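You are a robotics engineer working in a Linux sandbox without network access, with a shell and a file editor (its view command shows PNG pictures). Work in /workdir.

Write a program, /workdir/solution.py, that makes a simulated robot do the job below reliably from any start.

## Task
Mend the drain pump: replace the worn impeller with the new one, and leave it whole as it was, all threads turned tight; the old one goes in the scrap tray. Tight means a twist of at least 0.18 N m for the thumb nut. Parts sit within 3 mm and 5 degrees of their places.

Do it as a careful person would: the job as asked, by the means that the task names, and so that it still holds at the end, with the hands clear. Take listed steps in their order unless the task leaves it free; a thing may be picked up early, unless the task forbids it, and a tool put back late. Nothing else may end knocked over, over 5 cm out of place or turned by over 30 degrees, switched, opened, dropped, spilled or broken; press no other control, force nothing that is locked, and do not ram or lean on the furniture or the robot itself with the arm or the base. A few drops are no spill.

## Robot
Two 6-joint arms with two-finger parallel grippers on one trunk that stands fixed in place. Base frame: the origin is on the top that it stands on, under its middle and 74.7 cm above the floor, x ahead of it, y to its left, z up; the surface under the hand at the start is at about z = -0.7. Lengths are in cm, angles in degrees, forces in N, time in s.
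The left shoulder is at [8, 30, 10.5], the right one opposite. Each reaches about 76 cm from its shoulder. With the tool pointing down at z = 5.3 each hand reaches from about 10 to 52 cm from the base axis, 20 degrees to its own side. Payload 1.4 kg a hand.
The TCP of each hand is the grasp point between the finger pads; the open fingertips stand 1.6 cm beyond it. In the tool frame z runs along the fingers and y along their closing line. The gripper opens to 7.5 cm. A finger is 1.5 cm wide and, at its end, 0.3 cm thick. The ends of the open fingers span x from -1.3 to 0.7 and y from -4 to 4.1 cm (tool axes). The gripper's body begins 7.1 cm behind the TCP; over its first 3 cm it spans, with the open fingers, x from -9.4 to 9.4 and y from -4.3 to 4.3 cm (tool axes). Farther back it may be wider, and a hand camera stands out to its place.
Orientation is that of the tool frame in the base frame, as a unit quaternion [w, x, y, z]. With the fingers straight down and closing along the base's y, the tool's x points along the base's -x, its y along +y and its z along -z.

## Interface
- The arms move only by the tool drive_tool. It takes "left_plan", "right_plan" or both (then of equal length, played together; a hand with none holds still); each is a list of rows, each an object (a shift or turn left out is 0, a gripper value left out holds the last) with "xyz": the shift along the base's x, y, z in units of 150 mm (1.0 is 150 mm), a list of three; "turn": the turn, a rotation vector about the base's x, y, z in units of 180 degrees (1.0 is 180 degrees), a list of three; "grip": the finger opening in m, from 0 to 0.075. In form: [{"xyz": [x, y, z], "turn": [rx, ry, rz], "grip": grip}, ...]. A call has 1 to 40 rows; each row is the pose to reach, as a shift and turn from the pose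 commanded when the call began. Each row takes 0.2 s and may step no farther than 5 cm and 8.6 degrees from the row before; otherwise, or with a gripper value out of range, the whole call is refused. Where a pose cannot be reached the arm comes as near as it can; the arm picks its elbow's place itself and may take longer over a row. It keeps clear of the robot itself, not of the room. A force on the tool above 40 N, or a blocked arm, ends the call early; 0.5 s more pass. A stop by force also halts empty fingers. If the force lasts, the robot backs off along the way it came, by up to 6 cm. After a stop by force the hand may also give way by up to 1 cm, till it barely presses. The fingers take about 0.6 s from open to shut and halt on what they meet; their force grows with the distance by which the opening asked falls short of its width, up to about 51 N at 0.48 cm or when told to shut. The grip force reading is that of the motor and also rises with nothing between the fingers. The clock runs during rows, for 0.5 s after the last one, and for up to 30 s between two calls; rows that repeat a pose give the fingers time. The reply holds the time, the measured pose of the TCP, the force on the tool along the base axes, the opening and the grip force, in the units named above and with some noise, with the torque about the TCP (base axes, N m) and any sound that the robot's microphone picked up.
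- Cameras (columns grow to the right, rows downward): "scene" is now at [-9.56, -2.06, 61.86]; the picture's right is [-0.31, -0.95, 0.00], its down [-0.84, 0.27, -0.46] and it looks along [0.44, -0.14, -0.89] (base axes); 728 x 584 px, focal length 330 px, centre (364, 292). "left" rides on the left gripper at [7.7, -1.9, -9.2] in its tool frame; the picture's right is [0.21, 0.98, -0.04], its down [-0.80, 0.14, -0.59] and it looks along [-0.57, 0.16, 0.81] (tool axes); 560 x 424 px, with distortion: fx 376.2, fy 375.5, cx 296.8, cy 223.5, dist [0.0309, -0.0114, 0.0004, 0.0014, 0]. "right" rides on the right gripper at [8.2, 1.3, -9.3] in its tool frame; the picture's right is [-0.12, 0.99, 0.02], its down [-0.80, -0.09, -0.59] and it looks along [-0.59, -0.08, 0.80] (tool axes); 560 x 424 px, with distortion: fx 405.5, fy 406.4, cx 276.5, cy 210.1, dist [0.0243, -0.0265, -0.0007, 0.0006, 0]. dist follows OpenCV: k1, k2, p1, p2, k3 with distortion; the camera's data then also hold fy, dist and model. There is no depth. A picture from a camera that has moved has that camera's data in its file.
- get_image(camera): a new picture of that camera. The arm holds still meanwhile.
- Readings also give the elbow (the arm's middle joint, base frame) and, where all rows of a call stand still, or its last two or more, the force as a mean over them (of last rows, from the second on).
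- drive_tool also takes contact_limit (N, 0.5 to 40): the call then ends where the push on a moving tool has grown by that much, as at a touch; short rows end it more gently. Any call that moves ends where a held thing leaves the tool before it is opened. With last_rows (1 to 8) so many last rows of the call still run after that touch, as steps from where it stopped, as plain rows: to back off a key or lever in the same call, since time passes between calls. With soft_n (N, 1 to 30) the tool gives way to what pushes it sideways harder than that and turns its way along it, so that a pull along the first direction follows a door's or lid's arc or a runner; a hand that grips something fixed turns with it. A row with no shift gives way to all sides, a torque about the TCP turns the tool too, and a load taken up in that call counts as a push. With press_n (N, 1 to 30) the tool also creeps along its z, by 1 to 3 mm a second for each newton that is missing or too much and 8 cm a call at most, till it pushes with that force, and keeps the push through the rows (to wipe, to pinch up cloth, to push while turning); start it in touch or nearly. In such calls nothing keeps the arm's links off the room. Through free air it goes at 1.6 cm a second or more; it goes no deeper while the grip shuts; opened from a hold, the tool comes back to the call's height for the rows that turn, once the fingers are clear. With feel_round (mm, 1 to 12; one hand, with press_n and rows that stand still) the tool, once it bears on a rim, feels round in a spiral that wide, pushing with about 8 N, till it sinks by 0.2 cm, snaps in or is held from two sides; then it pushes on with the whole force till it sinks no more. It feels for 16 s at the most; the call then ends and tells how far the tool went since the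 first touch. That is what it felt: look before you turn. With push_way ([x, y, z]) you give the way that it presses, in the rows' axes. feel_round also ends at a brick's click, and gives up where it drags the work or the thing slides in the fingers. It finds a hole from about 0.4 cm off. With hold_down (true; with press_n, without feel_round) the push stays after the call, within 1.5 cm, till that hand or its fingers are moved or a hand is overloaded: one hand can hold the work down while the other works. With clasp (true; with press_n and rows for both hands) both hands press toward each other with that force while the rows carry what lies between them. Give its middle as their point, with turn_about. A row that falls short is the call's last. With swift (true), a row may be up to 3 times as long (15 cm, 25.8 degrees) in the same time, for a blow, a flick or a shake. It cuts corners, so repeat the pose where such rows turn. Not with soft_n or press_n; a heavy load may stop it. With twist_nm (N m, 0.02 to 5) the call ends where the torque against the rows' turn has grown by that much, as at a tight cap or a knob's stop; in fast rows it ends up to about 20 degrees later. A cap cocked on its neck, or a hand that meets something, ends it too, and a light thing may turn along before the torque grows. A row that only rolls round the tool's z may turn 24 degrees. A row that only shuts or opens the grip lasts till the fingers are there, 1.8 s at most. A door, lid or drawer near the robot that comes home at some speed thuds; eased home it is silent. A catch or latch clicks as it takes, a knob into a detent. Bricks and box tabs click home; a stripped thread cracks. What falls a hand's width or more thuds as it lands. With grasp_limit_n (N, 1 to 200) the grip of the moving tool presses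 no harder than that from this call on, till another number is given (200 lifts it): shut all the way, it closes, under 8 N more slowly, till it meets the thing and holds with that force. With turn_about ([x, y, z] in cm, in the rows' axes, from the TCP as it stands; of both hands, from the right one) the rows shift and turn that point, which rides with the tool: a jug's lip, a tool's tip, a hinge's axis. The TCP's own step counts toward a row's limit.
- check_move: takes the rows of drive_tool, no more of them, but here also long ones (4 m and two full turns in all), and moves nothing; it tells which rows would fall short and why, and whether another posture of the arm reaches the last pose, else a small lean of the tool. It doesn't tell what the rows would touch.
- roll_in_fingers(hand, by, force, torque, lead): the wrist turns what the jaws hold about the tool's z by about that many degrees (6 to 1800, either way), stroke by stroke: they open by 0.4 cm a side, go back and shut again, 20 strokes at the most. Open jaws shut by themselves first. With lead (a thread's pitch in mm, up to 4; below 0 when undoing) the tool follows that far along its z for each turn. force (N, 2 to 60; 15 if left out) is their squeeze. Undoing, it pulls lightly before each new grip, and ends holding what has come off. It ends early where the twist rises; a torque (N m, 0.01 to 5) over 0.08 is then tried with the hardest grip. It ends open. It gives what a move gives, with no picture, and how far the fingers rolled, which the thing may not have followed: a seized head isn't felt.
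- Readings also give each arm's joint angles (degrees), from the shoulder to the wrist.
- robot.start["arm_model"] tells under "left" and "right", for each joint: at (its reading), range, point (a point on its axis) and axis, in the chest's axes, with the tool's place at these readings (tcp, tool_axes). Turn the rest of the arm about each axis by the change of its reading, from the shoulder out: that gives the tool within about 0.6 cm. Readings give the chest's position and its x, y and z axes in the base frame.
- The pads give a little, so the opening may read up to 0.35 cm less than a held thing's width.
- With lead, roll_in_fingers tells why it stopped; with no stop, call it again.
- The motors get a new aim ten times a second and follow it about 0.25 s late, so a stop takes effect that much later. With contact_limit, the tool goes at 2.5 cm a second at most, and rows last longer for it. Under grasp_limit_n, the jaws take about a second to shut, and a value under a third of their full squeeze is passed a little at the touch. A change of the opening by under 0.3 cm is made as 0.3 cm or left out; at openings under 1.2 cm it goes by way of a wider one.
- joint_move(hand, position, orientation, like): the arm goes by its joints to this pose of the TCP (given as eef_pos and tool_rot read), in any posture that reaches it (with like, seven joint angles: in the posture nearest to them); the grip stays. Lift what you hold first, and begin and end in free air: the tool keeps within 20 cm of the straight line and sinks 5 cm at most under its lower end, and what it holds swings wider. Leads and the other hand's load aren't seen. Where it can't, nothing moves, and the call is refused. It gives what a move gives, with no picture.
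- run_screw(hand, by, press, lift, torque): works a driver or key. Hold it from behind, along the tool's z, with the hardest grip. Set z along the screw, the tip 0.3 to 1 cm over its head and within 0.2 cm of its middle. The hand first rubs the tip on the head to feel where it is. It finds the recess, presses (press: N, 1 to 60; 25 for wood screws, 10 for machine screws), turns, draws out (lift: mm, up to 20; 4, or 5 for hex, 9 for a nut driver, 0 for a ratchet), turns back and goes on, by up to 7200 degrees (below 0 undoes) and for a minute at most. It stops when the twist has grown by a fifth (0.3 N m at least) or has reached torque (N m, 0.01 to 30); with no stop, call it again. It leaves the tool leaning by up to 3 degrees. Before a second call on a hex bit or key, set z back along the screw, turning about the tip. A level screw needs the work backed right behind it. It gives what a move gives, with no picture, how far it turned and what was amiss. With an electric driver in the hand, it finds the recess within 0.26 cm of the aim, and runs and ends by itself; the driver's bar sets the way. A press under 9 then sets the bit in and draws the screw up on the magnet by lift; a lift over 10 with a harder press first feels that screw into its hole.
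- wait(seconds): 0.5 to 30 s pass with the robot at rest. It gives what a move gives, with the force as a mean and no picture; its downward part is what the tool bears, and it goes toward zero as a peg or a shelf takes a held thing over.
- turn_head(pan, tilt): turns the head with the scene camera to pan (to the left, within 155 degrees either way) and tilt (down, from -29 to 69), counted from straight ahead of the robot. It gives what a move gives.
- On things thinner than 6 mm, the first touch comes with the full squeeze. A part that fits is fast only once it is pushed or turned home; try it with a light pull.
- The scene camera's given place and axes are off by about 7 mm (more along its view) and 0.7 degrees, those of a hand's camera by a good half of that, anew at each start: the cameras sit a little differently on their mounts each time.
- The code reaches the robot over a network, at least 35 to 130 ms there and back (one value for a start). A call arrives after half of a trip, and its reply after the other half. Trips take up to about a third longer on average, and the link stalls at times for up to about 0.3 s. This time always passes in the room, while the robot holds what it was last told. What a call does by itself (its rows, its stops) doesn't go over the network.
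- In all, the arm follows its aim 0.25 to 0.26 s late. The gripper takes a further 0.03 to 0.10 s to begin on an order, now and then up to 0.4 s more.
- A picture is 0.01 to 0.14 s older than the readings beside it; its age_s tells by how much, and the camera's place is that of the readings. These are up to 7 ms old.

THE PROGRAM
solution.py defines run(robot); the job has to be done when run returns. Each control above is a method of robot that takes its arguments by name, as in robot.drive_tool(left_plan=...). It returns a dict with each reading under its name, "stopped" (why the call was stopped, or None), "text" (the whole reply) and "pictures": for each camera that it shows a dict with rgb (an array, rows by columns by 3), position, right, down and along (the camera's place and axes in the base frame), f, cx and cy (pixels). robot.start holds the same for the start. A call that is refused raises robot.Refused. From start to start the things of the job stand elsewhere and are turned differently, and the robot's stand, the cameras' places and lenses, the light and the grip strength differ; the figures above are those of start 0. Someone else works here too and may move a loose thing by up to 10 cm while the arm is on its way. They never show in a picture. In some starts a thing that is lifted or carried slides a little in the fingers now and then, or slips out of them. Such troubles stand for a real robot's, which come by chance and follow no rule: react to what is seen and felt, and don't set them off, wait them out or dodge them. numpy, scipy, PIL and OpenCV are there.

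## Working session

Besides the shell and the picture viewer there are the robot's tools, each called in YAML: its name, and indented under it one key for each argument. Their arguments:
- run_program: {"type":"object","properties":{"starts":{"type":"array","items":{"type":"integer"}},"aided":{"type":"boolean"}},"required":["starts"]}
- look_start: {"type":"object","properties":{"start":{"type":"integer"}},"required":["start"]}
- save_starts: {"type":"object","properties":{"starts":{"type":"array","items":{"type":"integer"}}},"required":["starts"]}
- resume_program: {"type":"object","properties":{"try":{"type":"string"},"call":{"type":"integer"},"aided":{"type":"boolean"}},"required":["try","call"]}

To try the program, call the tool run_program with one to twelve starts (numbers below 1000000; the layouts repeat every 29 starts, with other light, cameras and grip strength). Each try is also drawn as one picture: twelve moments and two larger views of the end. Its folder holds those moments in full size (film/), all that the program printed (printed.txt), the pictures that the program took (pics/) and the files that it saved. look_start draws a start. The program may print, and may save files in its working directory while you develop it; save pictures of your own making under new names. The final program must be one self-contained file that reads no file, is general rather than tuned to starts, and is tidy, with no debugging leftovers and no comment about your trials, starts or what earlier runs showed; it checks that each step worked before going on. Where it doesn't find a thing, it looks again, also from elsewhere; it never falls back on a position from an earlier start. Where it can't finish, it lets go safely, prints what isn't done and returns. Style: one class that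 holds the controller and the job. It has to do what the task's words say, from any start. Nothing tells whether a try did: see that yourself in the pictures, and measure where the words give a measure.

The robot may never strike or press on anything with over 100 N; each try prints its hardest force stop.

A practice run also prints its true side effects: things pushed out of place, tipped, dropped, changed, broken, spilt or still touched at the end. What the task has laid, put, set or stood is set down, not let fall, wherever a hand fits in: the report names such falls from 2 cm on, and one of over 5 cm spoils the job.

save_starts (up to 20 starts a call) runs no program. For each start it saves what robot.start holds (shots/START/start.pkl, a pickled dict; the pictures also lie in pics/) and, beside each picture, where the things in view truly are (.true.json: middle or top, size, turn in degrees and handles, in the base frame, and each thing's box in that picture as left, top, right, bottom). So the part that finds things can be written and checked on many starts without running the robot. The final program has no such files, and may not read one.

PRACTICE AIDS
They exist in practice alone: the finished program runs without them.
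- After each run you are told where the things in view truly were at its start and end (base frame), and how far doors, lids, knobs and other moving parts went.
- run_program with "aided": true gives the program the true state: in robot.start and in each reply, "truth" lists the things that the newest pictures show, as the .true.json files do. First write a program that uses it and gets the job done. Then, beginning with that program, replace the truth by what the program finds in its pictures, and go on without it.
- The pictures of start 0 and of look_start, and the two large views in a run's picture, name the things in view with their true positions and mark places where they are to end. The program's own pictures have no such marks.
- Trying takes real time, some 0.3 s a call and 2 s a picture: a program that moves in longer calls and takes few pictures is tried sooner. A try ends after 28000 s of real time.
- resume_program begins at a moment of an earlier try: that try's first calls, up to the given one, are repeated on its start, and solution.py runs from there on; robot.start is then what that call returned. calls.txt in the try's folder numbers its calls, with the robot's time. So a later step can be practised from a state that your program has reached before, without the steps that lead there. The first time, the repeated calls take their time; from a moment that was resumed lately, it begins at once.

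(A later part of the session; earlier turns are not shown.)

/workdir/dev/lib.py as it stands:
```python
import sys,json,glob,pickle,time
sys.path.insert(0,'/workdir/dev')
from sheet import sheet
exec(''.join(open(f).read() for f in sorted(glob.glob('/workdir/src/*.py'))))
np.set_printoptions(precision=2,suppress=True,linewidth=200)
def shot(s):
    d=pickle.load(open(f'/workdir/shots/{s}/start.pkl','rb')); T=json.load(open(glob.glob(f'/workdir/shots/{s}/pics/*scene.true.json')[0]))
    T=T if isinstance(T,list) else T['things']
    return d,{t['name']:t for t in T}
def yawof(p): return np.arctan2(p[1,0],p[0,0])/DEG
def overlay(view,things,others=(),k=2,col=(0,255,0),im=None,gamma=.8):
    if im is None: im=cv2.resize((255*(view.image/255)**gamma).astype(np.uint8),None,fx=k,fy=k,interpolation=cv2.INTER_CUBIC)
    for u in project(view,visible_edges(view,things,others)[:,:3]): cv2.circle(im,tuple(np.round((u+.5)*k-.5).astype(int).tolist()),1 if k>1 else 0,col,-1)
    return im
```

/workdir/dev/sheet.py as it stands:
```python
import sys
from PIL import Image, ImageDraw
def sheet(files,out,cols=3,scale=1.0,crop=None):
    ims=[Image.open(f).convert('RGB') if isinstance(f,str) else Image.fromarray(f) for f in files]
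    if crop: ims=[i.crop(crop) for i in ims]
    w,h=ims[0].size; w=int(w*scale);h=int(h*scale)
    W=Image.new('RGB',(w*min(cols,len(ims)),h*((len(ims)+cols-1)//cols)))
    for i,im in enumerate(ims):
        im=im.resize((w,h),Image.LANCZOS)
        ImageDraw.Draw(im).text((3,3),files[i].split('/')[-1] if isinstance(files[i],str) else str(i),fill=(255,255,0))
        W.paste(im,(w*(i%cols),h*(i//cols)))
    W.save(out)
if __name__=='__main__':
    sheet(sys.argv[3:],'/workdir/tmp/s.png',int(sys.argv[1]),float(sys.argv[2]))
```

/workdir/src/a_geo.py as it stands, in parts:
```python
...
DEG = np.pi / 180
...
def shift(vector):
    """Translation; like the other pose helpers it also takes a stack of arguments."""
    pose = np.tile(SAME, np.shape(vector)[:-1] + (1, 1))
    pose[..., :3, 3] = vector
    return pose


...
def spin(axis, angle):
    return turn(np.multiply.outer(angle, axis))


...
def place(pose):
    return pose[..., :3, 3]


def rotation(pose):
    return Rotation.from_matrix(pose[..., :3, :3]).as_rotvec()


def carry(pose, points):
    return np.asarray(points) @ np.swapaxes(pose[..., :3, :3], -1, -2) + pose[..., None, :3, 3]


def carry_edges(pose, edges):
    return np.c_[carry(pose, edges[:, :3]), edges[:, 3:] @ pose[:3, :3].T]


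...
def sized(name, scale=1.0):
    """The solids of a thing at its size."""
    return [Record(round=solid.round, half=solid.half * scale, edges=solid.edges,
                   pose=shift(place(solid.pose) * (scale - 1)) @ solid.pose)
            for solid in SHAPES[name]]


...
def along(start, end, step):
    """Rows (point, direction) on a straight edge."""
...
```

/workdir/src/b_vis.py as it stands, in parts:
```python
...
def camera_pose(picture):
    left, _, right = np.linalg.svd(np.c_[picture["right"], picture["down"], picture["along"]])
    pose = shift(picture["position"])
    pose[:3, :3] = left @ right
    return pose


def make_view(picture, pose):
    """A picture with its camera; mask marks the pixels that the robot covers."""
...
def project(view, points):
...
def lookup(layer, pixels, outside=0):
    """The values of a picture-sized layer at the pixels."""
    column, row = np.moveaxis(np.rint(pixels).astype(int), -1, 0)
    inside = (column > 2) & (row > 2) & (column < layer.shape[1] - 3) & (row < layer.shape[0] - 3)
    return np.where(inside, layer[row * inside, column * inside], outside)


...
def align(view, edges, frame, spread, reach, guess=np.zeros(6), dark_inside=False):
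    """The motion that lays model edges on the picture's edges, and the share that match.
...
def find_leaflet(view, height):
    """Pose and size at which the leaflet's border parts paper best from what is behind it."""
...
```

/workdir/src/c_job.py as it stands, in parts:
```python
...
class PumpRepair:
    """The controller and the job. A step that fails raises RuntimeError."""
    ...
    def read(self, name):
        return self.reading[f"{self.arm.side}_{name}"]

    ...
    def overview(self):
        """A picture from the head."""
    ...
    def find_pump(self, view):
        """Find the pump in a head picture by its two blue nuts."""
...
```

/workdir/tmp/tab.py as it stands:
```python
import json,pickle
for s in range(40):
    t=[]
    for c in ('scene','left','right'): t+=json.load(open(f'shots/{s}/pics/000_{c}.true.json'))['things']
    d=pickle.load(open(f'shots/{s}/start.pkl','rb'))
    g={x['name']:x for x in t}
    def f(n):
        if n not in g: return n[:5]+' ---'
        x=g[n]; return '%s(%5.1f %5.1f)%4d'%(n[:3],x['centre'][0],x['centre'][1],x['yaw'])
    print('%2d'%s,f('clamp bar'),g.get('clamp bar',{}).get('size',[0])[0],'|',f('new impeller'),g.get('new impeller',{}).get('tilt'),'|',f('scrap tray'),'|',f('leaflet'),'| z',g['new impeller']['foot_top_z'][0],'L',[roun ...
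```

View /workdir/runs/016_start5/film.png

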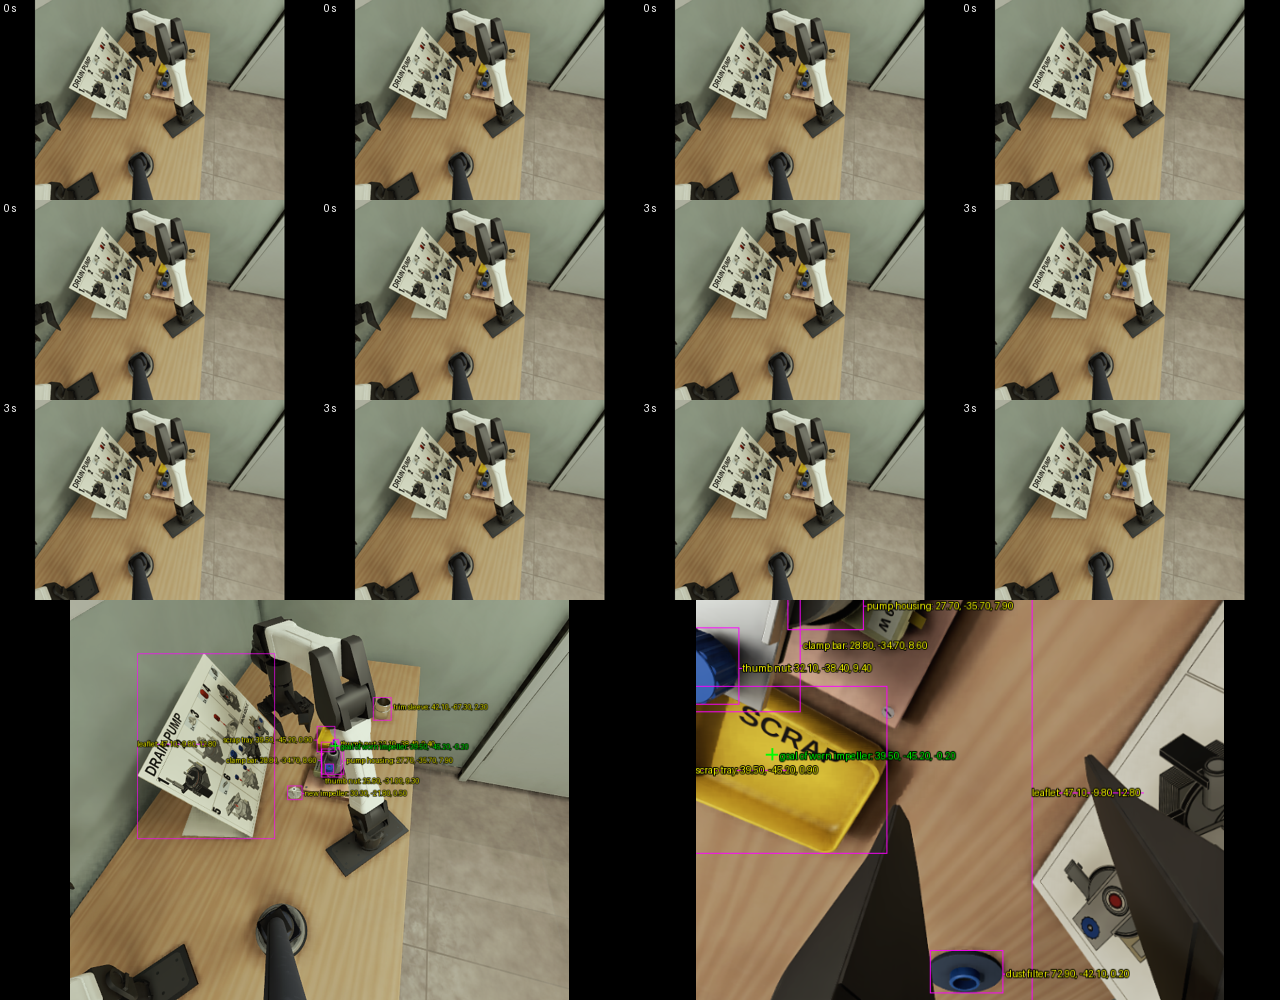

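View /workdir/runs/016_start15/film.png

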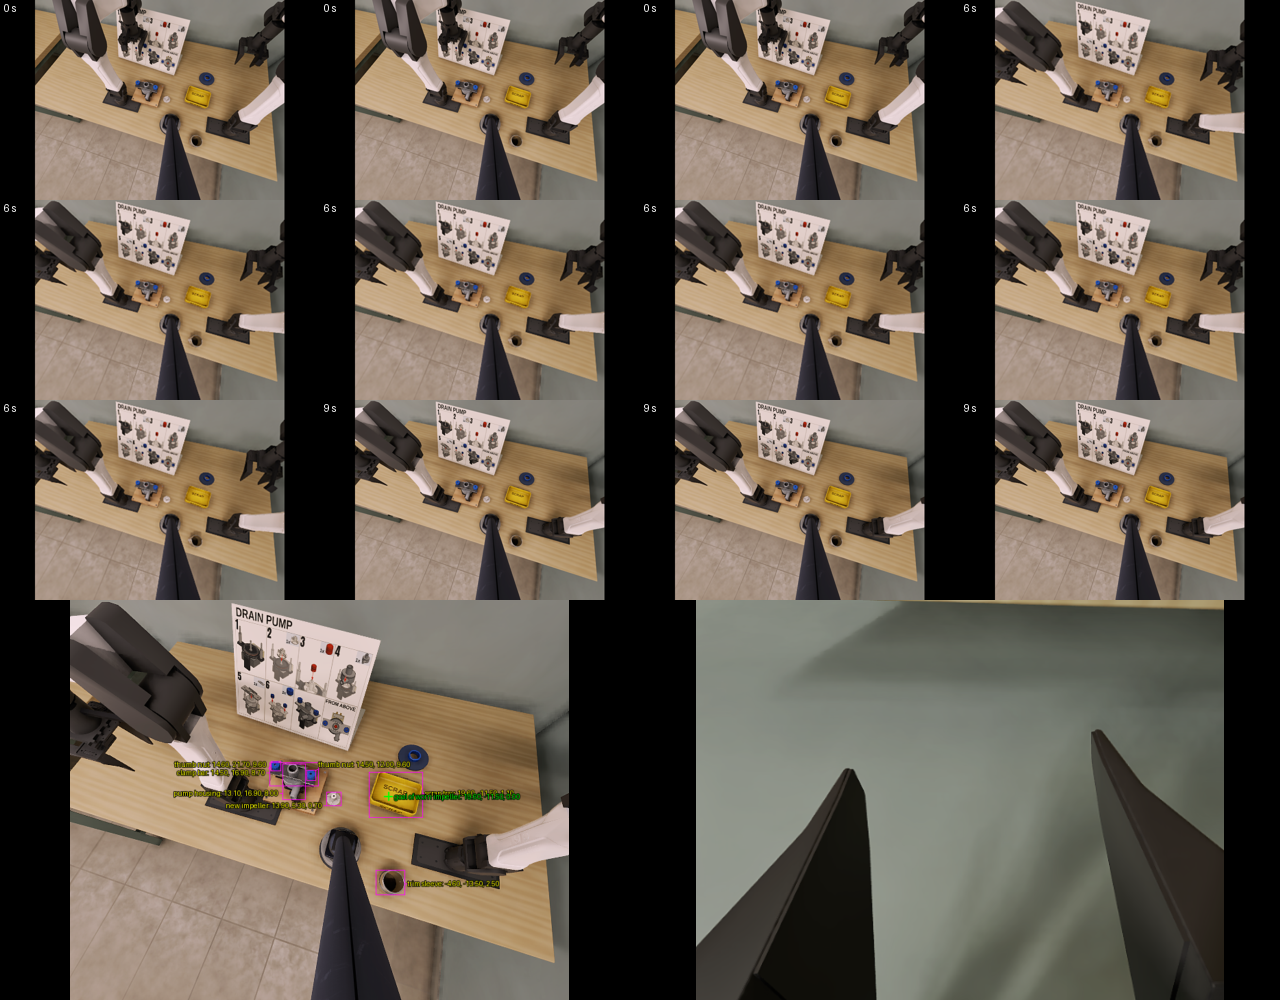

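```bash
cd /workdir && python tmp/tab.py; cat runs/016_start5/printed.txt | cut -c1-600; cat runs/016_start5/out.txt | cut -c1-400; cat runs/016_start15/out.txt | cut -c1-400; cat runs/016_start2/out.txt | cut -c1-250
```

```text
 0 cla( 18.8  -5.2) -97 12.9 | new( 18.8   7.9)-106 0 | scr( 21.8 -32.7) -82 | lea( 44.2  -4.7) -94 | z -0.7 L [40, 30, 11] R [30, -30, 13] 0
 1 cla( 21.2 -14.1) -85 12.4 | new( 10.9  -2.1) 164 0 | scr( 29.0 -37.8) -91 | lea( 48.1  -3.7) -97 | z -0.9 L [40, 30, 12] R [30, -30, 13] 0
 2 cla( 14.5  -8.7) -86 13.8 | new(  0.8   9.5)-104 0 | scr( 21.8 -36.3) -90 | lea( 39.0  -3.5)-101 | z 0.0 L [39, 30, 13] R [39, -30, 13] 0
 3 cla( 19.0  14.7) -88 13.6 | new( 22.5  37.2)-124 0 | scr( 25.6 -10.6) -83 | lea( 48.6  17.3) -88 | z -0.7 L [30, 30, 13] R [40, -30, 12] 0
 4 cla( 19.0 -10.4) -83 12.6 | new( 17.3   5.3)-124 0 | scr( 27.9 -37.5) -79 | lea( 41.1   1.1)-100 | z -0.3 L [40, 30, 12] R [40, -30, 12] 0
 5 cla( 28.8 -34.7) -49 12.4 | new( 30.3 -21.8)-130 0 | scr( 39.5 -45.2)  38 | lea( 47.1  -9.8) -37 | z -0.6 L [30, 24, 13] R [40, -30, 12] 0
 6 cla( 20.6 -10.8) -79 12.4 | new(  9.0 -11.3)-160 0 | scr( 30.9 -37.9) -76 | lea( 38.8  -1.2) -64 | z -0.7 L [40, 30, 11] R [40, -30, 12] 0
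 7 cla( 17.0   9.9) -98 12.4 | new( 26.9  20.0) 129 0 | scr( 19.0 -15.2) -92 | lea( 46.5  15.9) -96 | z -0.8 L [30, 30, 13] R [40, -30, 12] 0
 8 cla( 18.2 -14.7) -89 13.5 | new(  8.7   0.0)  -6 0 | scr( 25.1 -41.6)-103 | lea( 38.1  -9.4) -88 | z -0.9 L [40, 30, 12] R [29, -37, 13] 0
 9 cla( 15.0 -13.8) -96 13.8 | new( 11.1   1.5)  67 0 | scr( 17.7 -42.2) -93 | lea( 43.2  -7.2)-114 | z -0.3 L [40, 30, 12] R [40, -30, 13] 0
10 cla( 22.9 -34.1) -84 12.9 | new( 30.7 -15.9)-102 0 | scr( 31.5 -58.4) -90 | leafl --- | z -0.4 L [40, 30, 12] R [19, -63, 12] 0
11 cla( 21.2  11.7)-101 13.0 | new( 36.9  15.4) -58 0 | scr( 22.5 -14.0) -97 | lea( 52.8   7.8)-100 | z -0.5 L [40, 30, 13] R [40, -30, 12] 0
12 cla( 21.6 -12.3) -76 12.2 | new( 11.8 -19.3) 136 0 | scr( 33.5 -35.7) -75 | lea( 41.6  -0.5) -71 | z -0.4 L [40, 30, 12] R [40, -30, 12] 0
13 cla( 19.9  -9.2) -80 12.2 | new( 15.1 -22.6)  55 0 | scr( 30.6 -35.8) -72 | lea( 44.4   1.5) -61 | z -0.4 L [40, 30, 12] R [39, -30, 12] 0
14 cla( 19.2  17.1) -93 13.8 | new( 13.8   6.3) 113 0 | scr( 23.1 -12.2) -84 | lea( 48.5  24.0)-110 | z -0.7 L [40, 30, 13] R [39, -30, 13] 0
15 cla( 14.5  16.9) -91 12.2 | new( 13.9   5.3) -96 0 | scr( 19.6 -11.5) -95 | lea( 42.6  24.4) -96 | z -0.4 L [30, 30, 13] R [40, -30, 13] 0
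16 cla( 20.4 -21.8) -84 13.9 | new( 25.7 -35.9) -29 0 | scr( 29.2 -48.7) -71 | lea( 49.4 -20.5) -88 | z -0.4 L [40, 30, 12] R [40, -30, 13] 0
17 cla( 17.9 -16.3) -98 13.8 | new( 17.0  -0.3) 153 0 | scr( 19.8 -44.7)-101 | lea( 45.5 -22.7) -86 | z -0.8 L [40, 30, 12] R [30, -30, 13] 0
18 cla( 18.7  12.1) -91 12.2 | new( 27.0  35.5)  65 0 | scr( 24.3 -13.5) -86 | lea( 49.7  15.1)-107 | z -0.2 L [40, 30, 11] R [40, -30, 12] 0
19 cla( 21.2  -9.9) -81 13.3 | new( 19.1   5.3)   3 0 | scr( 31.8 -34.1) -91 | lea( 39.4   0.7) -73 | z 0.0 L [40, 30, 12] R [40, -30, 12] 0
20 cla( 19.2  18.7) -91 13.1 | new( 24.4  37.2) 120 0 | scr( 25.5  -7.1) -94 | lea( 48.3  24.7)-103 | z -0.8 L [30, 30, 14] R [40, -30, 12] 0
21 cla( 15.8 -10.6) -91 13.3 | new( 16.9   3.0)  23 0 | scr( 20.8 -36.0) -95 | lea( 40.7 -13.2) -81 | z -1.0 L [40, 30, 11] R [30, -30, 13] 0
22 cla( 18.0 -17.3) -95 13.7 | new( 23.4   4.5) -60 0 | scr( 21.8 -44.3)-110 | lea( 43.7 -14.0)-110 | z -0.6 L [39, 30, 12] R [24, -46, 13] 0
23 cla( 19.1 -17.7) -94 12.4 | new( 15.1   0.6) -61 0 | scr( 22.3 -46.4) -92 | lea( 44.0 -21.0) -98 | z -0.2 L [40, 30, 13] R [30, -30, 13] 0
24 cla( 18.9  13.4)-104 12.9 | new( 14.2   0.2)  44 0 | scr( 18.0 -14.5) -92 | lea( 46.5   5.0)-121 | z -0.4 L [40, 30, 12] R [40, -30, 12] 0
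25 cla( 17.7  -6.6) -85 13.1 | new( 26.2   7.8) 136 0 | scr( 26.9 -32.8) -79 | lea( 45.6   7.6) -81 | z -0.3 L [30, 30, 13] R [39, -30, 13] 0
26 cla( 15.0   9.6) -88 12.7 | new( 26.3  17.8) -98 0 | scr( 22.2 -16.9) -95 | lea( 41.8  17.9) -87 | z -0.5 L [30, 30, 14] R [40, -30, 12] 0
27 cla( 17.0  15.6) -95 13.8 | new( 23.9  30.3) 153 0 | scr( 20.5 -12.4) -88 | lea( 41.6  22.6) -97 | z -0.5 L [30, 30, 13] R [40, -30, 12] 0
28 cla( 15.0  -6.2) -82 12.6 | new( 10.6  12.7)  33 0 | scr( 24.4 -30.8) -70 | lea( 39.9   0.7) -91 | z -0.3 L [40, 30, 12] R [40, -30, 13] 0
29 cla( 18.8  -5.2) -97 12.9 | new( 18.8   7.9)-106 0 | scr( 21.8 -32.7) -82 | lea( 44.2  -4.7) -94 | z -0.7 L [40, 30, 11] R [30, -30, 13] 0
30 cla( 21.2 -14.1) -85 12.4 | new( 10.9  -2.1) 164 0 | scr( 29.0 -37.8) -91 | lea( 48.1  -3.7) -97 | z -0.9 L [40, 30, 12] R [30, -30, 13] 0
31 cla( 14.5  -8.7) -86 13.8 | new(  0.8   9.5)-104 0 | scr( 21.8 -36.3) -90 | lea( 39.0  -3.5)-101 | z 0.0 L [39, 30, 12] R [39, -30, 13] 0
32 cla( 19.0  14.7) -88 13.6 | new( 22.5  37.2)-124 0 | scr( 25.6 -10.6) -83 | lea( 48.6  17.3) -88 | z -0.7 L [30, 30, 13] R [40, -30, 12] 0
33 cla( 19.0 -10.4) -83 12.6 | new( 17.3   5.3)-124 0 | scr( 27.9 -37.5) -79 | lea( 41.1   1.1)-100 | z -0.3 L [40, 30, 12] R [40, -30, 12] 0
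34 cla( 28.8 -34.7) -49 12.4 | new( 30.3 -21.8)-130 0 | scr( 39.5 -45.2)  38 | lea( 47.1  -9.8) -37 | z -0.6 L [30, 24, 13] R [40, -30, 12] 0
35 cla( 20.6 -10.8) -79 12.4 | new(  9.0 -11.3)-160 0 | scr( 30.9 -37.9) -76 | lea( 38.8  -1.2) -64 | z -0.7 L [40, 30, 11] R [40, -30, 12] 0
36 cla( 17.0   9.9) -98 12.4 | new( 26.9  20.0) 129 0 | scr( 19.0 -15.2) -92 | lea( 46.5  15.9) -96 | z -0.8 L [30, 30, 13] R [40, -30, 12] 0
37 cla( 18.2 -14.7) -89 13.5 | new(  8.7   0.0)  -6 0 | scr( 25.1 -41.6)-103 | lea( 38.1  -9.4) -88 | z -0.9 L [40, 30, 12] R [29, -37, 13] 0
38 cla( 15.0 -13.8) -96 13.8 | new( 11.1   1.5)  67 0 | scr( 17.7 -42.2) -93 | lea( 43.2  -7.2)-114 | z -0.3 L [40, 30, 12] R [40, -30, 13] 0
39 cla( 22.9 -34.1) -84 12.9 | new( 30.7 -15.9)-102 0 | scr( 31.5 -58.4) -90 | leafl --- | z -0.4 L [40, 30, 12] R [19, -63, 12] 0
CRASH e "solution.py", line 700, in travel
    self.drive(best[1][::-2][::-1], gap)
    ~~~~~~~~~~^^^^^^^^^^^^^^^^^^^^^^^^^^
  File "solution.py", line 648, in drive
    raise RuntimeError(stopped)
RuntimeError: stopped in row 5 (left hand): the arm was blocked; the commanded pose is now the measured one

[0 t0.0] fingers left 0.97 [ 8.56 -1.48 -9.93] [-0.01  0.03  0.42]
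[0 t0.0] fingers left 0.97 [ 8.56 -1.48 -9.93] [-0.01  0.03  0.42]
[0 t0.0] fingers right 0.88 [ 7.99  1.45 -9.39] [ 0.01  0.01 -0.15]
[0 t0.0] fingers right 0.88 [ 7.99  1.45 -9.39] [ 0.   -0.   -0.15]
[1 t1.3] travel 0 0.00 26
[2 t2.7]   !! drive_tool ['the left forearm leant on something, up to 33 N', 'stops so far: 1', 'stopped in row 5 (left hand): the arm was blocked; the commanded pose is now the measured one']
Traceback (most recent call last):
  File "solution.py", line 1031, in run
    try: job.run()
         ~~~~~~~^^
  File "solution.py", line 994, in run
    self.survey()
    ~~~~~~~~~~~^^
  File "solution.py", line 896, in survey
    self.park()
    ~~~~~~~~~^^
  File "solution.py", line 709, in park
    self.travel(self.leaned(shift(base) @ spin(Z, outward * np.sign(base[1]))
    ~~~~~~~~~~~^^^^^^^^^^^^^^^^^^^^^^^^^^^^^^^^^^^^^^^^^^^^^^^^^^^^^^^^^^^^^^
  File "solution.py", line 700, in travel
    self.drive(best[1][::-2][::-1], gap)
    ~~~~~~~~~~^^^^^^^^^^^^^^^^^^^^^^^^^^
  File "solution.py", line 648, in drive
    raise RuntimeError(stopped)
RuntimeError: stopped in row 5 (left hand): the arm was blocked; the commanded pose is now the measured one
[2 t2.7] end clamp bar None
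[2 t2.7] end scrap tray None
[2 t2.7] end new impeller None
[2 t2.7] end leaflet None
[2 t2.7] cpu 0.52
[0 t0.0] fingers left 0.95 [  8.9   -1.32 -10.05] [0.03 0.14 0.24]
[0 t0.0] fingers left 0.94 [  8.9   -1.32 -10.05] [0.03 0.14 0.24]
[0 t0.0] fingers right 0.91 [ 7.74  1.92 -9.45] [0.07 0.05 0.32]
[0 t0.0] fingers right 0.91 [ 7.74  1.92 -9.45] [0.07 0.05 0.32]
[1 t1.2] travel 0 0.00 26
[3 t6.2] travel 0 0.00 26
[4 t9.3]   !! drive_tool ['the right forearm leant on something, up to 25 N', 'stops so far: 1', 'stopped in row 13 (right hand): the arm was blocked; the commanded pose is now the measured one']
Traceback (most recent call last):
  File "solution.py", line 1031, in run
    try: job.run()
         ~~~~~~~^^
  File "solution.py", line 994, in run
    self.survey()
    ~~~~~~~~~~~^^
  File "solution.py", line 896, in survey
    self.park()
    ~~~~~~~~~^^
  File "solution.py", line 709, in park
    self.travel(self.leaned(shift(base) @ spin(Z, outward * np.sign(base[1]))
    ~~~~~~~~~~~^^^^^^^^^^^^^^^^^^^^^^^^^^^^^^^^^^^^^^^^^^^^^^^^^^^^^^^^^^^^^^
  File "solution.py", line 700, in travel
    self.drive(best[1][::-2][::-1], gap)
    ~~~~~~~~~~^^^^^^^^^^^^^^^^^^^^^^^^^^
  File "solution.py", line 648, in drive
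    raise RuntimeError(stopped)
RuntimeError: stopped in row 13 (right hand): the arm was blocked; the commanded pose is now the measured one
[4 t9.3] end clamp bar None
[4 t9.3] end scrap tray None
[4 t9.3] end new impeller None
[4 t9.3] end leaflet None
[4 t9.3] cpu 0.60
[0 t0.0] fingers left 0.78 [ 7.33 -1.2  -8.96] [-0.16 -0.01 -0.24]
[0 t0.0] fingers left 0.78 [ 7.33 -1.2  -8.96] [-0.16 -0.02 -0.24]
[0 t0.0] fingers right 0.94 [ 8.24  1.72 -9.89] [-0.08 -0.15 -0.34]
[0 t0.0] fingers right 0.94 [ 8.24  1.72 -9.89] [-0.08 -0.15 -0.34]
[1 t1.9] travel 0 0.00 26
[3 t6.8] travel 0 0.00 25
[6 t11.2]    fit pump scene 0.70 273 d [-0.08 -0.04 -0.32] [-0.93 -0.33 -0.31]
[6 t11.2]    fit pump scene 0.79 272 d [-0.08 -0.02 -0.33] [-0.6  -0.27 -0.3 ]
[6 t11.2] travel 5 0.00 47
[8 t16.9] fingers right 0.94 [ 8.24  1.72 -9.88] [-0.09 -0.16 -0.32]
[8 t16.9] fingers right 0.94 [ 8.24  1.71 -9.88] [-0.09 -0.16 -0.32]
[8 t16.9]    fit pump right 0.68 476 d [-0.84 -1.12  0.05] [-2.42  0.83  1.05]
[8 t16.9] solve [-0.03 -0.36 -0.35 -1.8   0.33 -0.24] [16.18 -8.66  1.45] -85.78 1.09 rms [0.01 0.05]
[8 t16.9] travel 4 0.00 23
[10 t21.3] fingers right 0.75 [ 8.23  1.71 -9.88] [-0.11 -0.19 -0.32]
[10 t21.3] fingers right 0.44 [ 7.78  1.41 -9.19] [-0.12 -0.08 -0.06]
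[10 t21.3]    fit pump right 0.60 588 d [-0.95  0.27 -0.19] [-0.73  0.33 -0.25]
[10 t21.3] solve [-0.02  0.18 -0.77 -2.25  0.9  -0.12] [15.85 -8.5   2.07] -85.73 1.06 rms [1.17 1.18]
[10 t21.3] travel 4 0.00 39
[12 t27.4] fingers right 0.91 [ 8.24  1.72 -9.88] [-0.07 -0.16 -0.3 ]
[12 t27.4] fingers right 0.91 [ 8.24  1.72 -9.88] [-0.06 -0.16 -0.3 ]
[12 t27.4]    fit pump right 0.64 634 d [0.18 0.27 0.2 ] [0.61 0.44 0.14]
[12 t27.4] solve [-0.01  0.28 -0.84 -1.97  1.17  0.32] [15.72 -8.55  2.27] -85.24 1.05 rms [1.37 1.45]
[12 t27.4] travel 10 0.00 57
[14 t35.2] fingers right 0.86 [ 8.23  1.72 -9.88] [-0.09 -0.15 -0.33]
[14 t35.2] fingers right 0.86 [ 8.23  1.72 -9.88] [-0.09 -0.15 -0.33]
[14 t35.2]    fit pump right 0.68 565 d [0.09 0.05 0.  ] [-0.04  0.09 -0.37]
[14 t35.2] solve [ 0.    0.43 -0.99 -2.01  1.2   0.31] [15.77 -8.43  2.22] -85.32 1.05 rms [1.12 1.37]
[14 t35.2] travel 10 0.00 44
[16 t40.7] fingers right 0.92 [ 8.24  1.73 -9.87] [-0.04 -0.13 -0.32]
[16 t40.7] fingers right 0.92 [ 8.24  1.73 -9.87] [-0.04 -0.13 -0.32]
[16 t40.7]    fit pump right 0.64 637 d [-0.03 -0.08 -0.01] [-0.17  0.3  -0.25]
[16 t40.7] solve [-0.    0.38 -0.67 -2.35  1.18  0.4 ] [15.79 -8.39  2.07] -85.30 1.05 rms [1.09 1.24]
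[16 t40.7] travel 0 0.00 34
[18 t45.7] fingers right 0.89 [ 8.23  1.71 -9.88] [-0.1  -0.17 -0.32]
[18 t45.7] fingers right 0.89 [ 8.23  1.71 -9.88] [-0.1  -0.17 -0.32]
[18 t45.7]    fit pump right 0.72 551 d [ 0.06 -0.02  0.  ] [0.3  0.26 0.29]
[18 t45.7] solve [ 0.    0.41 -0.72 -2.3   1.11  0.32] [15.83 -8.4   2.07] -85.32 1.06 rms [1.09 1.14]
[18 t45.7]    fit scrap tray scene 0.82 90 d [-0.01  0.1   0.04] [-0.06 -0.07 -0.04] at [ 23.15 -36.71   1.81] err [ 1.35 -0.41  0.31] yaw 90.0/-90.0 tilt 0.1/0
[18 t45.7]   seek scrap tray scene 0.95 0.82 [ 23.15 -36.72   0.31]
[18 t45.7]    fit scrap tray scene 0.84 91 d [-0.17  0.09  0.02] [ -0.03  -0.04 -14.17] at [ 23.12 -36.69   1.79] err [ 1.32 -0.39  0.29] yaw 90.8/-90.0 tilt 0.0/0
[18 t45.7]   seek scrap tray scene 0.85 0.84 [ 23.12 -36.69   0.29]
[18 t45.7]    fit scrap tray scene 0.82 90 d [0.02 0.05 0.03] [-0.06 -0.04 14.8 ] at [ 23.13 -36.71   1.8 ] err [ 1.33 -0.41  0.3 ] yaw 89.8/-90.0 tilt 0.1/0
[18 t45.7]   seek scrap tray scene 0.85 0.82 [ 23.13 -36.71   0.3 ]
[18 t45.7]    fit scrap tray scene 0.49 91 d [0.71 0.07 0.03] [-0.01  0.02  4.73] at [ 23.9  -36.51   1.8 ] err [ 2.1  -0.21  0.3 ] yaw 64.7/-90.0 tilt 0.0/0
[18 t45.7]   seek scrap tray scene 0.77 0.49 [ 23.9  -36.51   0.3 ]
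[18 t45.7]    fit scrap tray scene 0.51 100 d [-0.17  0.44 -0.03] [ 0.01 -0.   -3.94] at [ 23.2  -36.2    1.74] err [1.4  0.1  0.24] yaw 116.1/-90.0 tilt 0.0/0
[18 t45.7]   seek scrap tray scene 0.76 0.51 [ 23.2  -36.2    0.24]
[18 t45.7]    fit scrap tray scene 0.57 94 d [0.56 0.02 0.01] [ 0.01  0.04 -5.14] at [ 23.82 -36.65   1.78] err [ 2.02 -0.35  0.28] yaw 24.9/-90.0 tilt 0.0/0
[18 t45.7]   seek scrap tray scene 0.73 0.57 [ 23.82 -36.65   0.28]
[18 t45.7]    fit new impeller scene 0.95 51 d [ 0.03 -0.07  0.  ] [ 0.01 -0.02 -0.  ] at [ 1.87 10.07  1.52] err [1.07 0.57 0.22] yaw 60.0/-104.0 tilt 0.0/0
[18 t45.7]   seek new impeller scene 0.88 0.95 [ 1.87 10.07  0.27]
[18 t45.7]    fit new impeller scene 0.94 50 d [ 0.03 -0.08  0.  ] [ 0.   -0.02 -0.  ] at [ 1.87 10.07  1.52] err [1.07 0.57 0.22] yaw 30.0/-104.0 tilt 0.0/0
[18 t45.7]   seek new impeller scene 0.88 0.94 [ 1.88 10.07  0.27]
[18 t45.7]    fit new impeller scene 0.95 50 d [ 0.03 -0.08  0.  ] [ 0.   -0.02 -0.  ] at [ 1.87 10.07  1.52] err [1.07 0.57 0.22] yaw 75.0/-104.0 tilt 0.0/0
[18 t45.7]   seek new impeller scene 0.88 0.95 [ 1.87 10.07  0.27]
[18 t45.7]    fit new impeller scene 0.94 50 d [ 0.03 -0.08 -0.  ] [ 0.   -0.02 -0.  ] at [ 1.87 10.07  1.52] err [1.07 0.57 0.22] yaw -0.0/-104.0 tilt 0.0/0
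[18 t45.7]   seek new impeller scene 0.87 0.94 [ 1.87 10.07  0.27]
[18 t45.7]    fit new impeller scene 0.95 51 d [ 0.02 -0.09  0.  ] [ 0.   -0.02 -0.  ] at [ 1.87 10.07  1.52] err [1.07 0.57 0.22] yaw 45.0/-104.0 tilt 0.0/0
[18 t45.7]   seek new impeller scene 0.87 0.95 [ 1.87 10.07  0.27]
[18 t45.7]    fit new impeller scene 0.94 50 d [ 0.04 -0.06  0.  ] [ 0.01 -0.02 -0.  ] at [ 1.87 10.07  1.52] err [1.07 0.57 0.22] yaw 15.0/-104.0 tilt 0.0/0
[18 t45.7]   seek new impeller scene 0.86 0.94 [ 1.87 10.07  0.27]
[18 t45.7] end clamp bar at [15.83 -8.4  10.22] err [1.33 0.3  0.22] yaw -85.3/-86.0 tilt 0.0/0
[18 t45.7] end scrap tray at [ 23.15 -36.71   1.81] err [ 1.35 -0.41  0.31] yaw 90.0/-90.0 tilt 0.1/0
[18 t45.7] end new impeller at [ 1.87 10.07  1.52] err [1.07 0.57 0.22] yaw 60.0/-104.0 tilt 0.0/0
[18 t45.7] end leaflet at [41.32 -3.2  13.61] err [2.72 0.   0.81] yaw -102.5/-102.0 tilt 0.0/0
[18 t45.7] cpu 7.24
```

```bash
cd /workdir
cat > tmp/a1.py <<'E'
exec(open('/workdir/dev/lib.py').read())
ims=[]
for s in (0,3,5,15):
    d,T=shot(s); p=d['pictures']['scene']; v=make_view(p,camera_pose(p))
    print(s,d['head pan, tilt'],place(v.pose),d['chest position'],T['new impeller']['foot_top_z'])
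    for c in ((6,30,0),(0,0,0),(6,-30,0)):
        u=project(v,[c])[0]; im=(255*(np.asarray(p['rgb'])/255)**.6).astype(np.uint8)
        ims.append(cv2.resize(cv2.getRectSubPix(im,(170,130),tuple(u)),None,fx=2.5,fy=2.5,interpolation=cv2.INTER_CUBIC))
sheet(ims,'/workdir/tmp/s.png',3)
E
python tmp/a1.py
```

```text
0 [-17.8, 62.4] [-9.56 -2.06 61.86] [-0.02, 0.0, 10.49] [-0.7, 1.7]
3 [19.8, 61.4] [-9.51  2.34 61.99] [0.01, -0.01, 10.49] [-0.7, 1.8]
5 [-34.7, 56.6] [-9.84 -4.27 62.58] [0.0, -0.02, 10.49] [-0.6, 1.6]
15 [15.7, 68.8] [-10.34   1.59  61.16] [0.0, -0.01, 10.5] [-0.4, 1.8]
```

View /workdir/tmp/s.png

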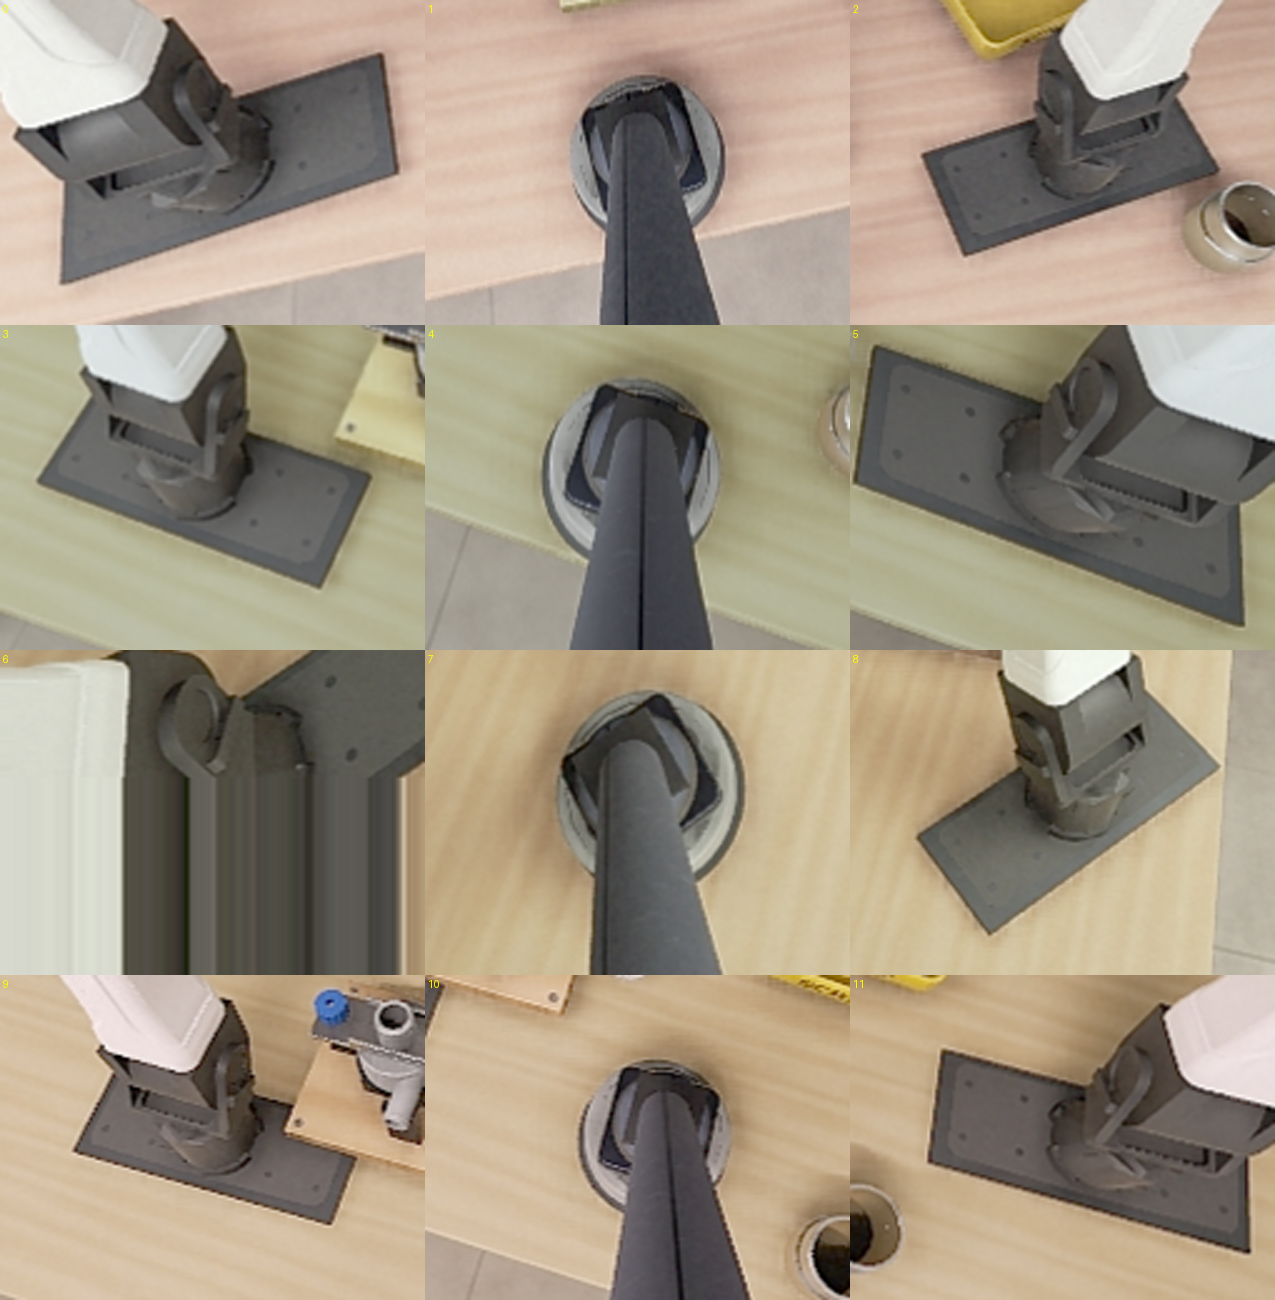

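```bash
cd /workdir && cat >> dev/lib.py <<'E'
class Fake:
    class Refused(Exception): pass
    def __init__(s,d): s.start=d
    def get_image(s,camera): return {'pictures':s.start['pictures']}
PumpRepair.note=PumpRepair.trace=lambda *a:None
def job(s):
    d,T=shot(s); return PumpRepair(Fake(d)),T
E
cat > tmp/a2.py <<'E'
exec(open('/workdir/dev/lib.py').read())
def plates(a=4.6,b=11,h=0):
    r=[]
    for y in (30,-30):
        c=[(6+a,y+b,h),(6-a,y+b,h),(6-a,y-b,h),(6+a,y-b,h)]
        r+=[along(c[k-1],c[k],0.6) for k in range(4)]
    return np.vstack(r)
R=[]
for s in range(40):
    j,T=job(s); v=j.overview()
    j.frame.solids=[x for i,x in enumerate(j.frame.solids) if i not in (2,3)]
    v=j.overview()
    ms=[]
    for a,b in ((4.5,11),(4.7,11),(4.6,10.9),(4.6,11.1),(4.6,11)):
        e=plates(a,b); e=e[lookup(v.mask,project(v,e[:,:3]),1)==0]
        m,match=align(v,carry_edges(inv(v.pose),e),v.pose,[.6,.6,1]+[.6*DEG]*3,10,dark_inside=True); ms.append(match)
    j.leaflet.pose,size=find_leaflet(v,-.5); j.leaflet.solids=sized('leaflet',size)
    er=[]
    for k in range(2):
        if k: v.pose=inv(m)@v.pose
        ok=j.find_pump(v)
        er.append(carry(j.bar.pose,[(0,0,.63)])[0]-T['clamp bar']['centre'] if ok else np.full(3,np.nan))
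    l=inv(v.pose)@m@v.pose
    R.append(np.r_[ms,er[0],er[1],place(l),rotation(l)/DEG]); print(s,len(e),R[-1])
print(np.nanmean(R,0));print(np.nanstd(R,0))
E
python tmp/a2.py
```

```text
0 161 [ 0.84  0.68  0.66  0.78  0.71 -0.36 -0.63  0.04 -0.11 -0.    0.12  0.27 -0.05  0.62 -0.05  0.34 -0.26]
1 161 [ 0.82  0.66  0.64  0.78  0.7  -1.18 -0.14  0.29 -0.44  0.05  0.33  0.22  0.16  0.21 -0.3   0.27 -0.63]
2 160 [ 0.69  0.62  0.62  0.6   0.62  1.95 -0.2  -0.43  0.39 -0.06 -0.43 -0.66 -0.55  0.65  0.78  0.01  0.3 ]
3 160 [ 0.81  0.69  0.66  0.79  0.72  0.73  0.77  0.18  0.12  0.05  0.14 -0.17 -0.42  0.24  0.27 -0.29  0.16]
4 162 [ 0.86  0.75  0.71  0.75  0.78  0.19  0.12 -0.44 -0.19  0.   -0.2  -0.27 -0.04  2.23  0.16 -0.31 -0.16]
5 114 [ 0.68  0.53  0.59  0.56  0.57   nan   nan   nan   nan   nan   nan  0.34 -0.05  1.55  0.23  0.36 -0.46]
6 130 [ 0.89  0.66  0.74  0.75  0.73  0.12 -0.25  0.22 -0.13 -0.04  0.21 -0.31 -0.02  0.23  0.33  0.23 -1.03]
7 162 [ 0.65  0.55  0.55  0.6   0.59 -0.04 -1.02  0.15  0.07 -0.05  0.3  -0.   -0.08  0.89  0.17  0.67 -0.31]
8 158 [ 0.87  0.73  0.73  0.83  0.76  0.22  0.54  0.17  0.03 -0.19  0.25 -0.42 -0.07  0.6  -0.01 -0.26 -0.16]
9 161 [ 0.78  0.72  0.69  0.72  0.73 -0.37 -0.06 -0.23  0.32  0.   -0.15 -0.08  0.34  0.39 -0.13  0.47 -0.57]
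10 75 [ 0.9   0.77  0.77  0.8   0.78  0.94  0.64 -0.18  0.04 -0.14 -0.2  -0.49 -0.   -0.17  0.08 -0.57 -0.23]
11 162 [ 0.55  0.46  0.48  0.51  0.49  0.17  2.26  0.02  0.29  0.17 -0.02 -0.87 -0.24  0.11  0.06 -1.13 -0.71]
12 162 [ 0.86  0.75  0.72  0.78  0.78  0.48  0.4  -0.2  -0.41  0.19 -0.2  -0.25 -0.41  0.32  0.14 -0.38  0.21]
13 161 [ 0.77  0.61  0.63  0.67  0.67  0.55 -0.03 -0.08 -0.4   0.13 -0.08 -0.32 -0.43  0.34  0.25 -0.01  0.71]
14 161 [ 0.82  0.68  0.65  0.79  0.71  0.03  0.04  0.02  0.11  0.21  0.19 -0.08  0.05  1.38 -0.06  0.    0.79]
15 161 [ 0.78  0.72  0.68  0.74  0.73  0.42 -0.92 -0.07 -0.1  -0.15 -0.19  0.33 -0.18 -1.18 -0.09  0.67  0.17]
16 103 [ 0.92  0.79  0.78  0.83  0.84 -0.51  0.39 -0.35  0.34 -0.39 -0.12 -0.18  0.73  1.38 -0.24 -0.14 -0.98]
17 160 [ 0.84  0.69  0.66  0.81  0.73  1.17  0.28  0.31  0.15 -0.13  0.28 -0.35 -0.44 -0.    0.23 -0.41  0.02]
18 161 [ 0.79  0.69  0.69  0.69  0.71 -1.49 -0.37 -0.51 -0.35 -0.01 -0.32 -0.08  0.45  1.15 -0.53  0.09  0.01]
19 162 [ 0.81  0.75  0.73  0.7   0.76 -0.08 -0.18 -0.48  0.26 -0.01 -0.46 -0.35  0.21  0.11 -0.    0.57 -0.17]
20 161 [ 0.86  0.71  0.7   0.83  0.76 -1.06 -1.37 -0.12 -0.18 -0.06  0.15  0.22  0.31  1.61 -0.5   0.44  0.4 ]
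21 160 [ 0.8   0.63  0.67  0.77  0.69 -0.93 -0.33  0.52 -0.01  0.03  0.52  0.51 -0.02 -0.27 -0.36  0.4  -0.44]
22 151 [ 0.7   0.6   0.58  0.68  0.66  0.34 -0.21 -0.02  0.23 -0.24  0.09 -0.2   0.14  1.11  0.12  0.09 -1.03]
23 162 [ 0.68  0.62  0.6   0.59  0.64  0.78  0.4  -0.24 -0.12  0.05 -0.34 -0.45 -0.37 -0.56  0.25 -0.23  0.11]
24 160 [ 0.65  0.57  0.56  0.59  0.61 -1.13 -0.3  -0.42  0.38 -0.   -0.17 -0.15  0.48  1.44 -0.56  0.07 -0.35]
25 161 [ 0.79  0.73  0.64  0.73  0.73 -1.39  0.   -0.11  0.01  0.   -0.14  0.41  0.28 -0.9  -0.84  0.17  0.67]
26 161 [ 0.82  0.68  0.67  0.78  0.71 -1.07 -0.17 -0.06 -0.11 -0.2  -0.01  0.1   0.31  0.02 -0.54 -0.18 -0.16]
27 160 [ 0.82  0.72  0.72  0.79  0.76  0.67  0.93  0.13  0.18  0.37  0.02 -0.2  -0.34 -0.48  0.15 -0.12 -0.07]
28 161 [ 0.83  0.72  0.7   0.74  0.75 -1.18 -0.59 -0.41 -0.16  0.08 -0.21 -0.14  0.43  1.45 -0.36  1.01  0.63]
29 159 [ 0.81  0.64  0.66  0.75  0.69 -0.1   1.01  0.05 -0.09  0.34  0.11 -0.38  0.01  0.44 -0.11 -0.29 -0.33]
30 161 [ 0.7   0.55  0.6   0.59  0.58 -2.    0.57  0.35 -0.32 -0.06  0.36 -0.26  0.72 -0.82 -0.74  0.39 -0.37]
31 158 [ 0.82  0.75  0.77  0.72  0.78 -1.22  0.07 -0.65  0.37 -0.13 -0.45  0.05  0.69  0.93 -0.61  0.34 -0.95]
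32 160 [ 0.84  0.7   0.7   0.81  0.75 -1.17 -0.   -0.06  0.04  0.25  0.1  -0.31  0.37  0.74 -0.57 -0.03  0.7 ]
33 125 [ 0.82  0.71  0.72  0.71  0.73 -0.24  0.16 -0.24  0.02 -0.21 -0.18 -0.14  0.18  0.33 -0.18 -0.13 -0.12]
34 81 [ 0.73  0.63  0.63  0.65  0.63   nan   nan   nan   nan   nan   nan -0.1   0.54 -1.92 -0.79 -0.31 -0.46]
35 162 [ 0.84  0.69  0.66  0.8   0.74 -0.28  0.2   0.12 -0.27  0.16  0.2  -0.09 -0.12  0.55 -0.17 -0.02  0.69]
36 159 [ 0.75  0.6   0.64  0.67  0.66 -0.44 -0.61  0.25 -0.13 -0.04  0.32 -0.03 -0.01  0.16 -0.14  0.54 -0.59]
37 160 [ 0.84  0.72  0.71  0.81  0.73  1.73 -0.65  0.46  0.03 -0.15  0.26 -0.24 -0.72 -0.86  0.51 -0.16  0.35]
38 161 [ 0.53  0.47  0.47  0.48  0.49 -0.38  0.35 -0.27  0.42 -0.25 -0.15 -0.13  0.46  0.52 -0.37 -0.04 -0.65]
39 158 [ 0.74  0.64  0.65  0.65  0.66  1.52 -0.57 -0.04  0.18 -0.24 -0.14 -0.21 -0.41  0.25  0.44 -0.11 -0.45]
[ 0.78  0.66  0.66  0.72  0.7  -0.12  0.01 -0.06  0.01 -0.02 -0.01 -0.14  0.05  0.37 -0.1   0.05 -0.14]
[0.09 0.08 0.07 0.09 0.08 0.93 0.64 0.28 0.24 0.17 0.25 0.28 0.36 0.83 0.37 0.39 0.5 ]
```

```bash
cd /workdir && cat > tmp/a3.py <<'E'
exec(open('/workdir/dev/lib.py').read())
def plates(a=4.6,b=11,h=0):
    r=[]
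    for y in (30,-30):
        c=[(6+a,y+b,h),(6-a,y+b,h),(6-a,y-b,h),(6+a,y-b,h)]
        r+=[along(c[k-1],c[k],0.6) for k in range(4)]
    return np.vstack(r)
R=[];ims=[]
for s in range(40):
    j,T=job(s)
    j.frame.solids=[x for i,x in enumerate(j.frame.solids) if i not in (2,3)]
    v=j.overview()
    ms=[]
    for a,b in ((4.4,11),(4.4,11.2),(4.5,11.3),(4.5,11.1),(4.45,11.2),(4.5,11.2)):
        e=plates(a,b); e=e[lookup(v.mask,project(v,e[:,:3]),1)==0]
        m,match=align(v,carry_edges(inv(v.pose),e),v.pose,[.6,.6,1]+[.6*DEG]*3,10,dark_inside=True); ms.append(match)
    R.append(ms); v.pose=inv(m)@v.pose
    if s in (2,5,30,37,11,16,39,24,27):
        im=v.image.astype(np.uint8).copy()
        if 'leaflet' in T:
            t=T['leaflet']; print(s,t)
            pose=shift((*t['centre'][:2],t['foot_top_z'][0]))@spin(Z,t['yaw']*DEG)@shift((0,-t['size'][1]/2,0))
            im=overlay(v,[Record(pose=pose,solids=sized('leaflet',t['size'][0]/42))],k=1)
        im[v.mask>0]//=2
        ims.append(im[:400,60:680])
print(np.mean(R,0)); sheet(ims,'/workdir/tmp/s.png',3,.9)
E
python tmp/a3.py
```

```text
2 {'name': 'leaflet', 'centre': [39.0, -3.5, 12.8], 'size': [40.6, 18.6, 25.7], 'yaw': -101.0, 'tilt': 0, 'foot_top_z': [0.0, 25.7], 'box': [104, 74, 361, 261]}
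5 {'name': 'leaflet', 'centre': [47.1, -9.8, 12.8], 'size': [42.6, 19.5, 26.9], 'yaw': -37.0, 'tilt': 0, 'foot_top_z': [-0.6, 26.3], 'box': [98, 78, 298, 348]}
11 {'name': 'leaflet', 'centre': [52.8, 7.8, 13.6], 'size': [44.7, 20.5, 28.3], 'yaw': -100.0, 'tilt': 0, 'foot_top_z': [-0.5, 27.8], 'box': [291, 101, 493, 276]}
16 {'name': 'leaflet', 'centre': [49.4, -20.5, 13.0], 'size': [42.3, 19.4, 26.7], 'yaw': -88.0, 'tilt': 0, 'foot_top_z': [-0.4, 26.3], 'box': [110, 152, 357, 343]}
24 {'name': 'leaflet', 'centre': [46.5, 5.0, 12.4], 'size': [40.4, 18.5, 25.5], 'yaw': -121.0, 'tilt': 0, 'foot_top_z': [-0.4, 25.2], 'box': [189, 48, 385, 238]}
27 {'name': 'leaflet', 'centre': [41.6, 22.6, 13.3], 'size': [44.0, 20.2, 27.8], 'yaw': -97.0, 'tilt': 0, 'foot_top_z': [-0.5, 27.2], 'box': [204, 91, 415, 267]}
30 {'name': 'leaflet', 'centre': [48.1, -3.7, 13.3], 'size': [45.1, 20.7, 28.5], 'yaw': -97.0, 'tilt': 0, 'foot_top_z': [-0.9, 27.6], 'box': [57, 83, 366, 308]}
37 {'name': 'leaflet', 'centre': [38.1, -9.4, 13.3], 'size': [44.8, 20.6, 28.3], 'yaw': -88.0, 'tilt': 0, 'foot_top_z': [-0.9, 27.4], 'box': [61, 48, 367, 304]}
[0.86 0.85 0.74 0.8  0.83 0.78]
```

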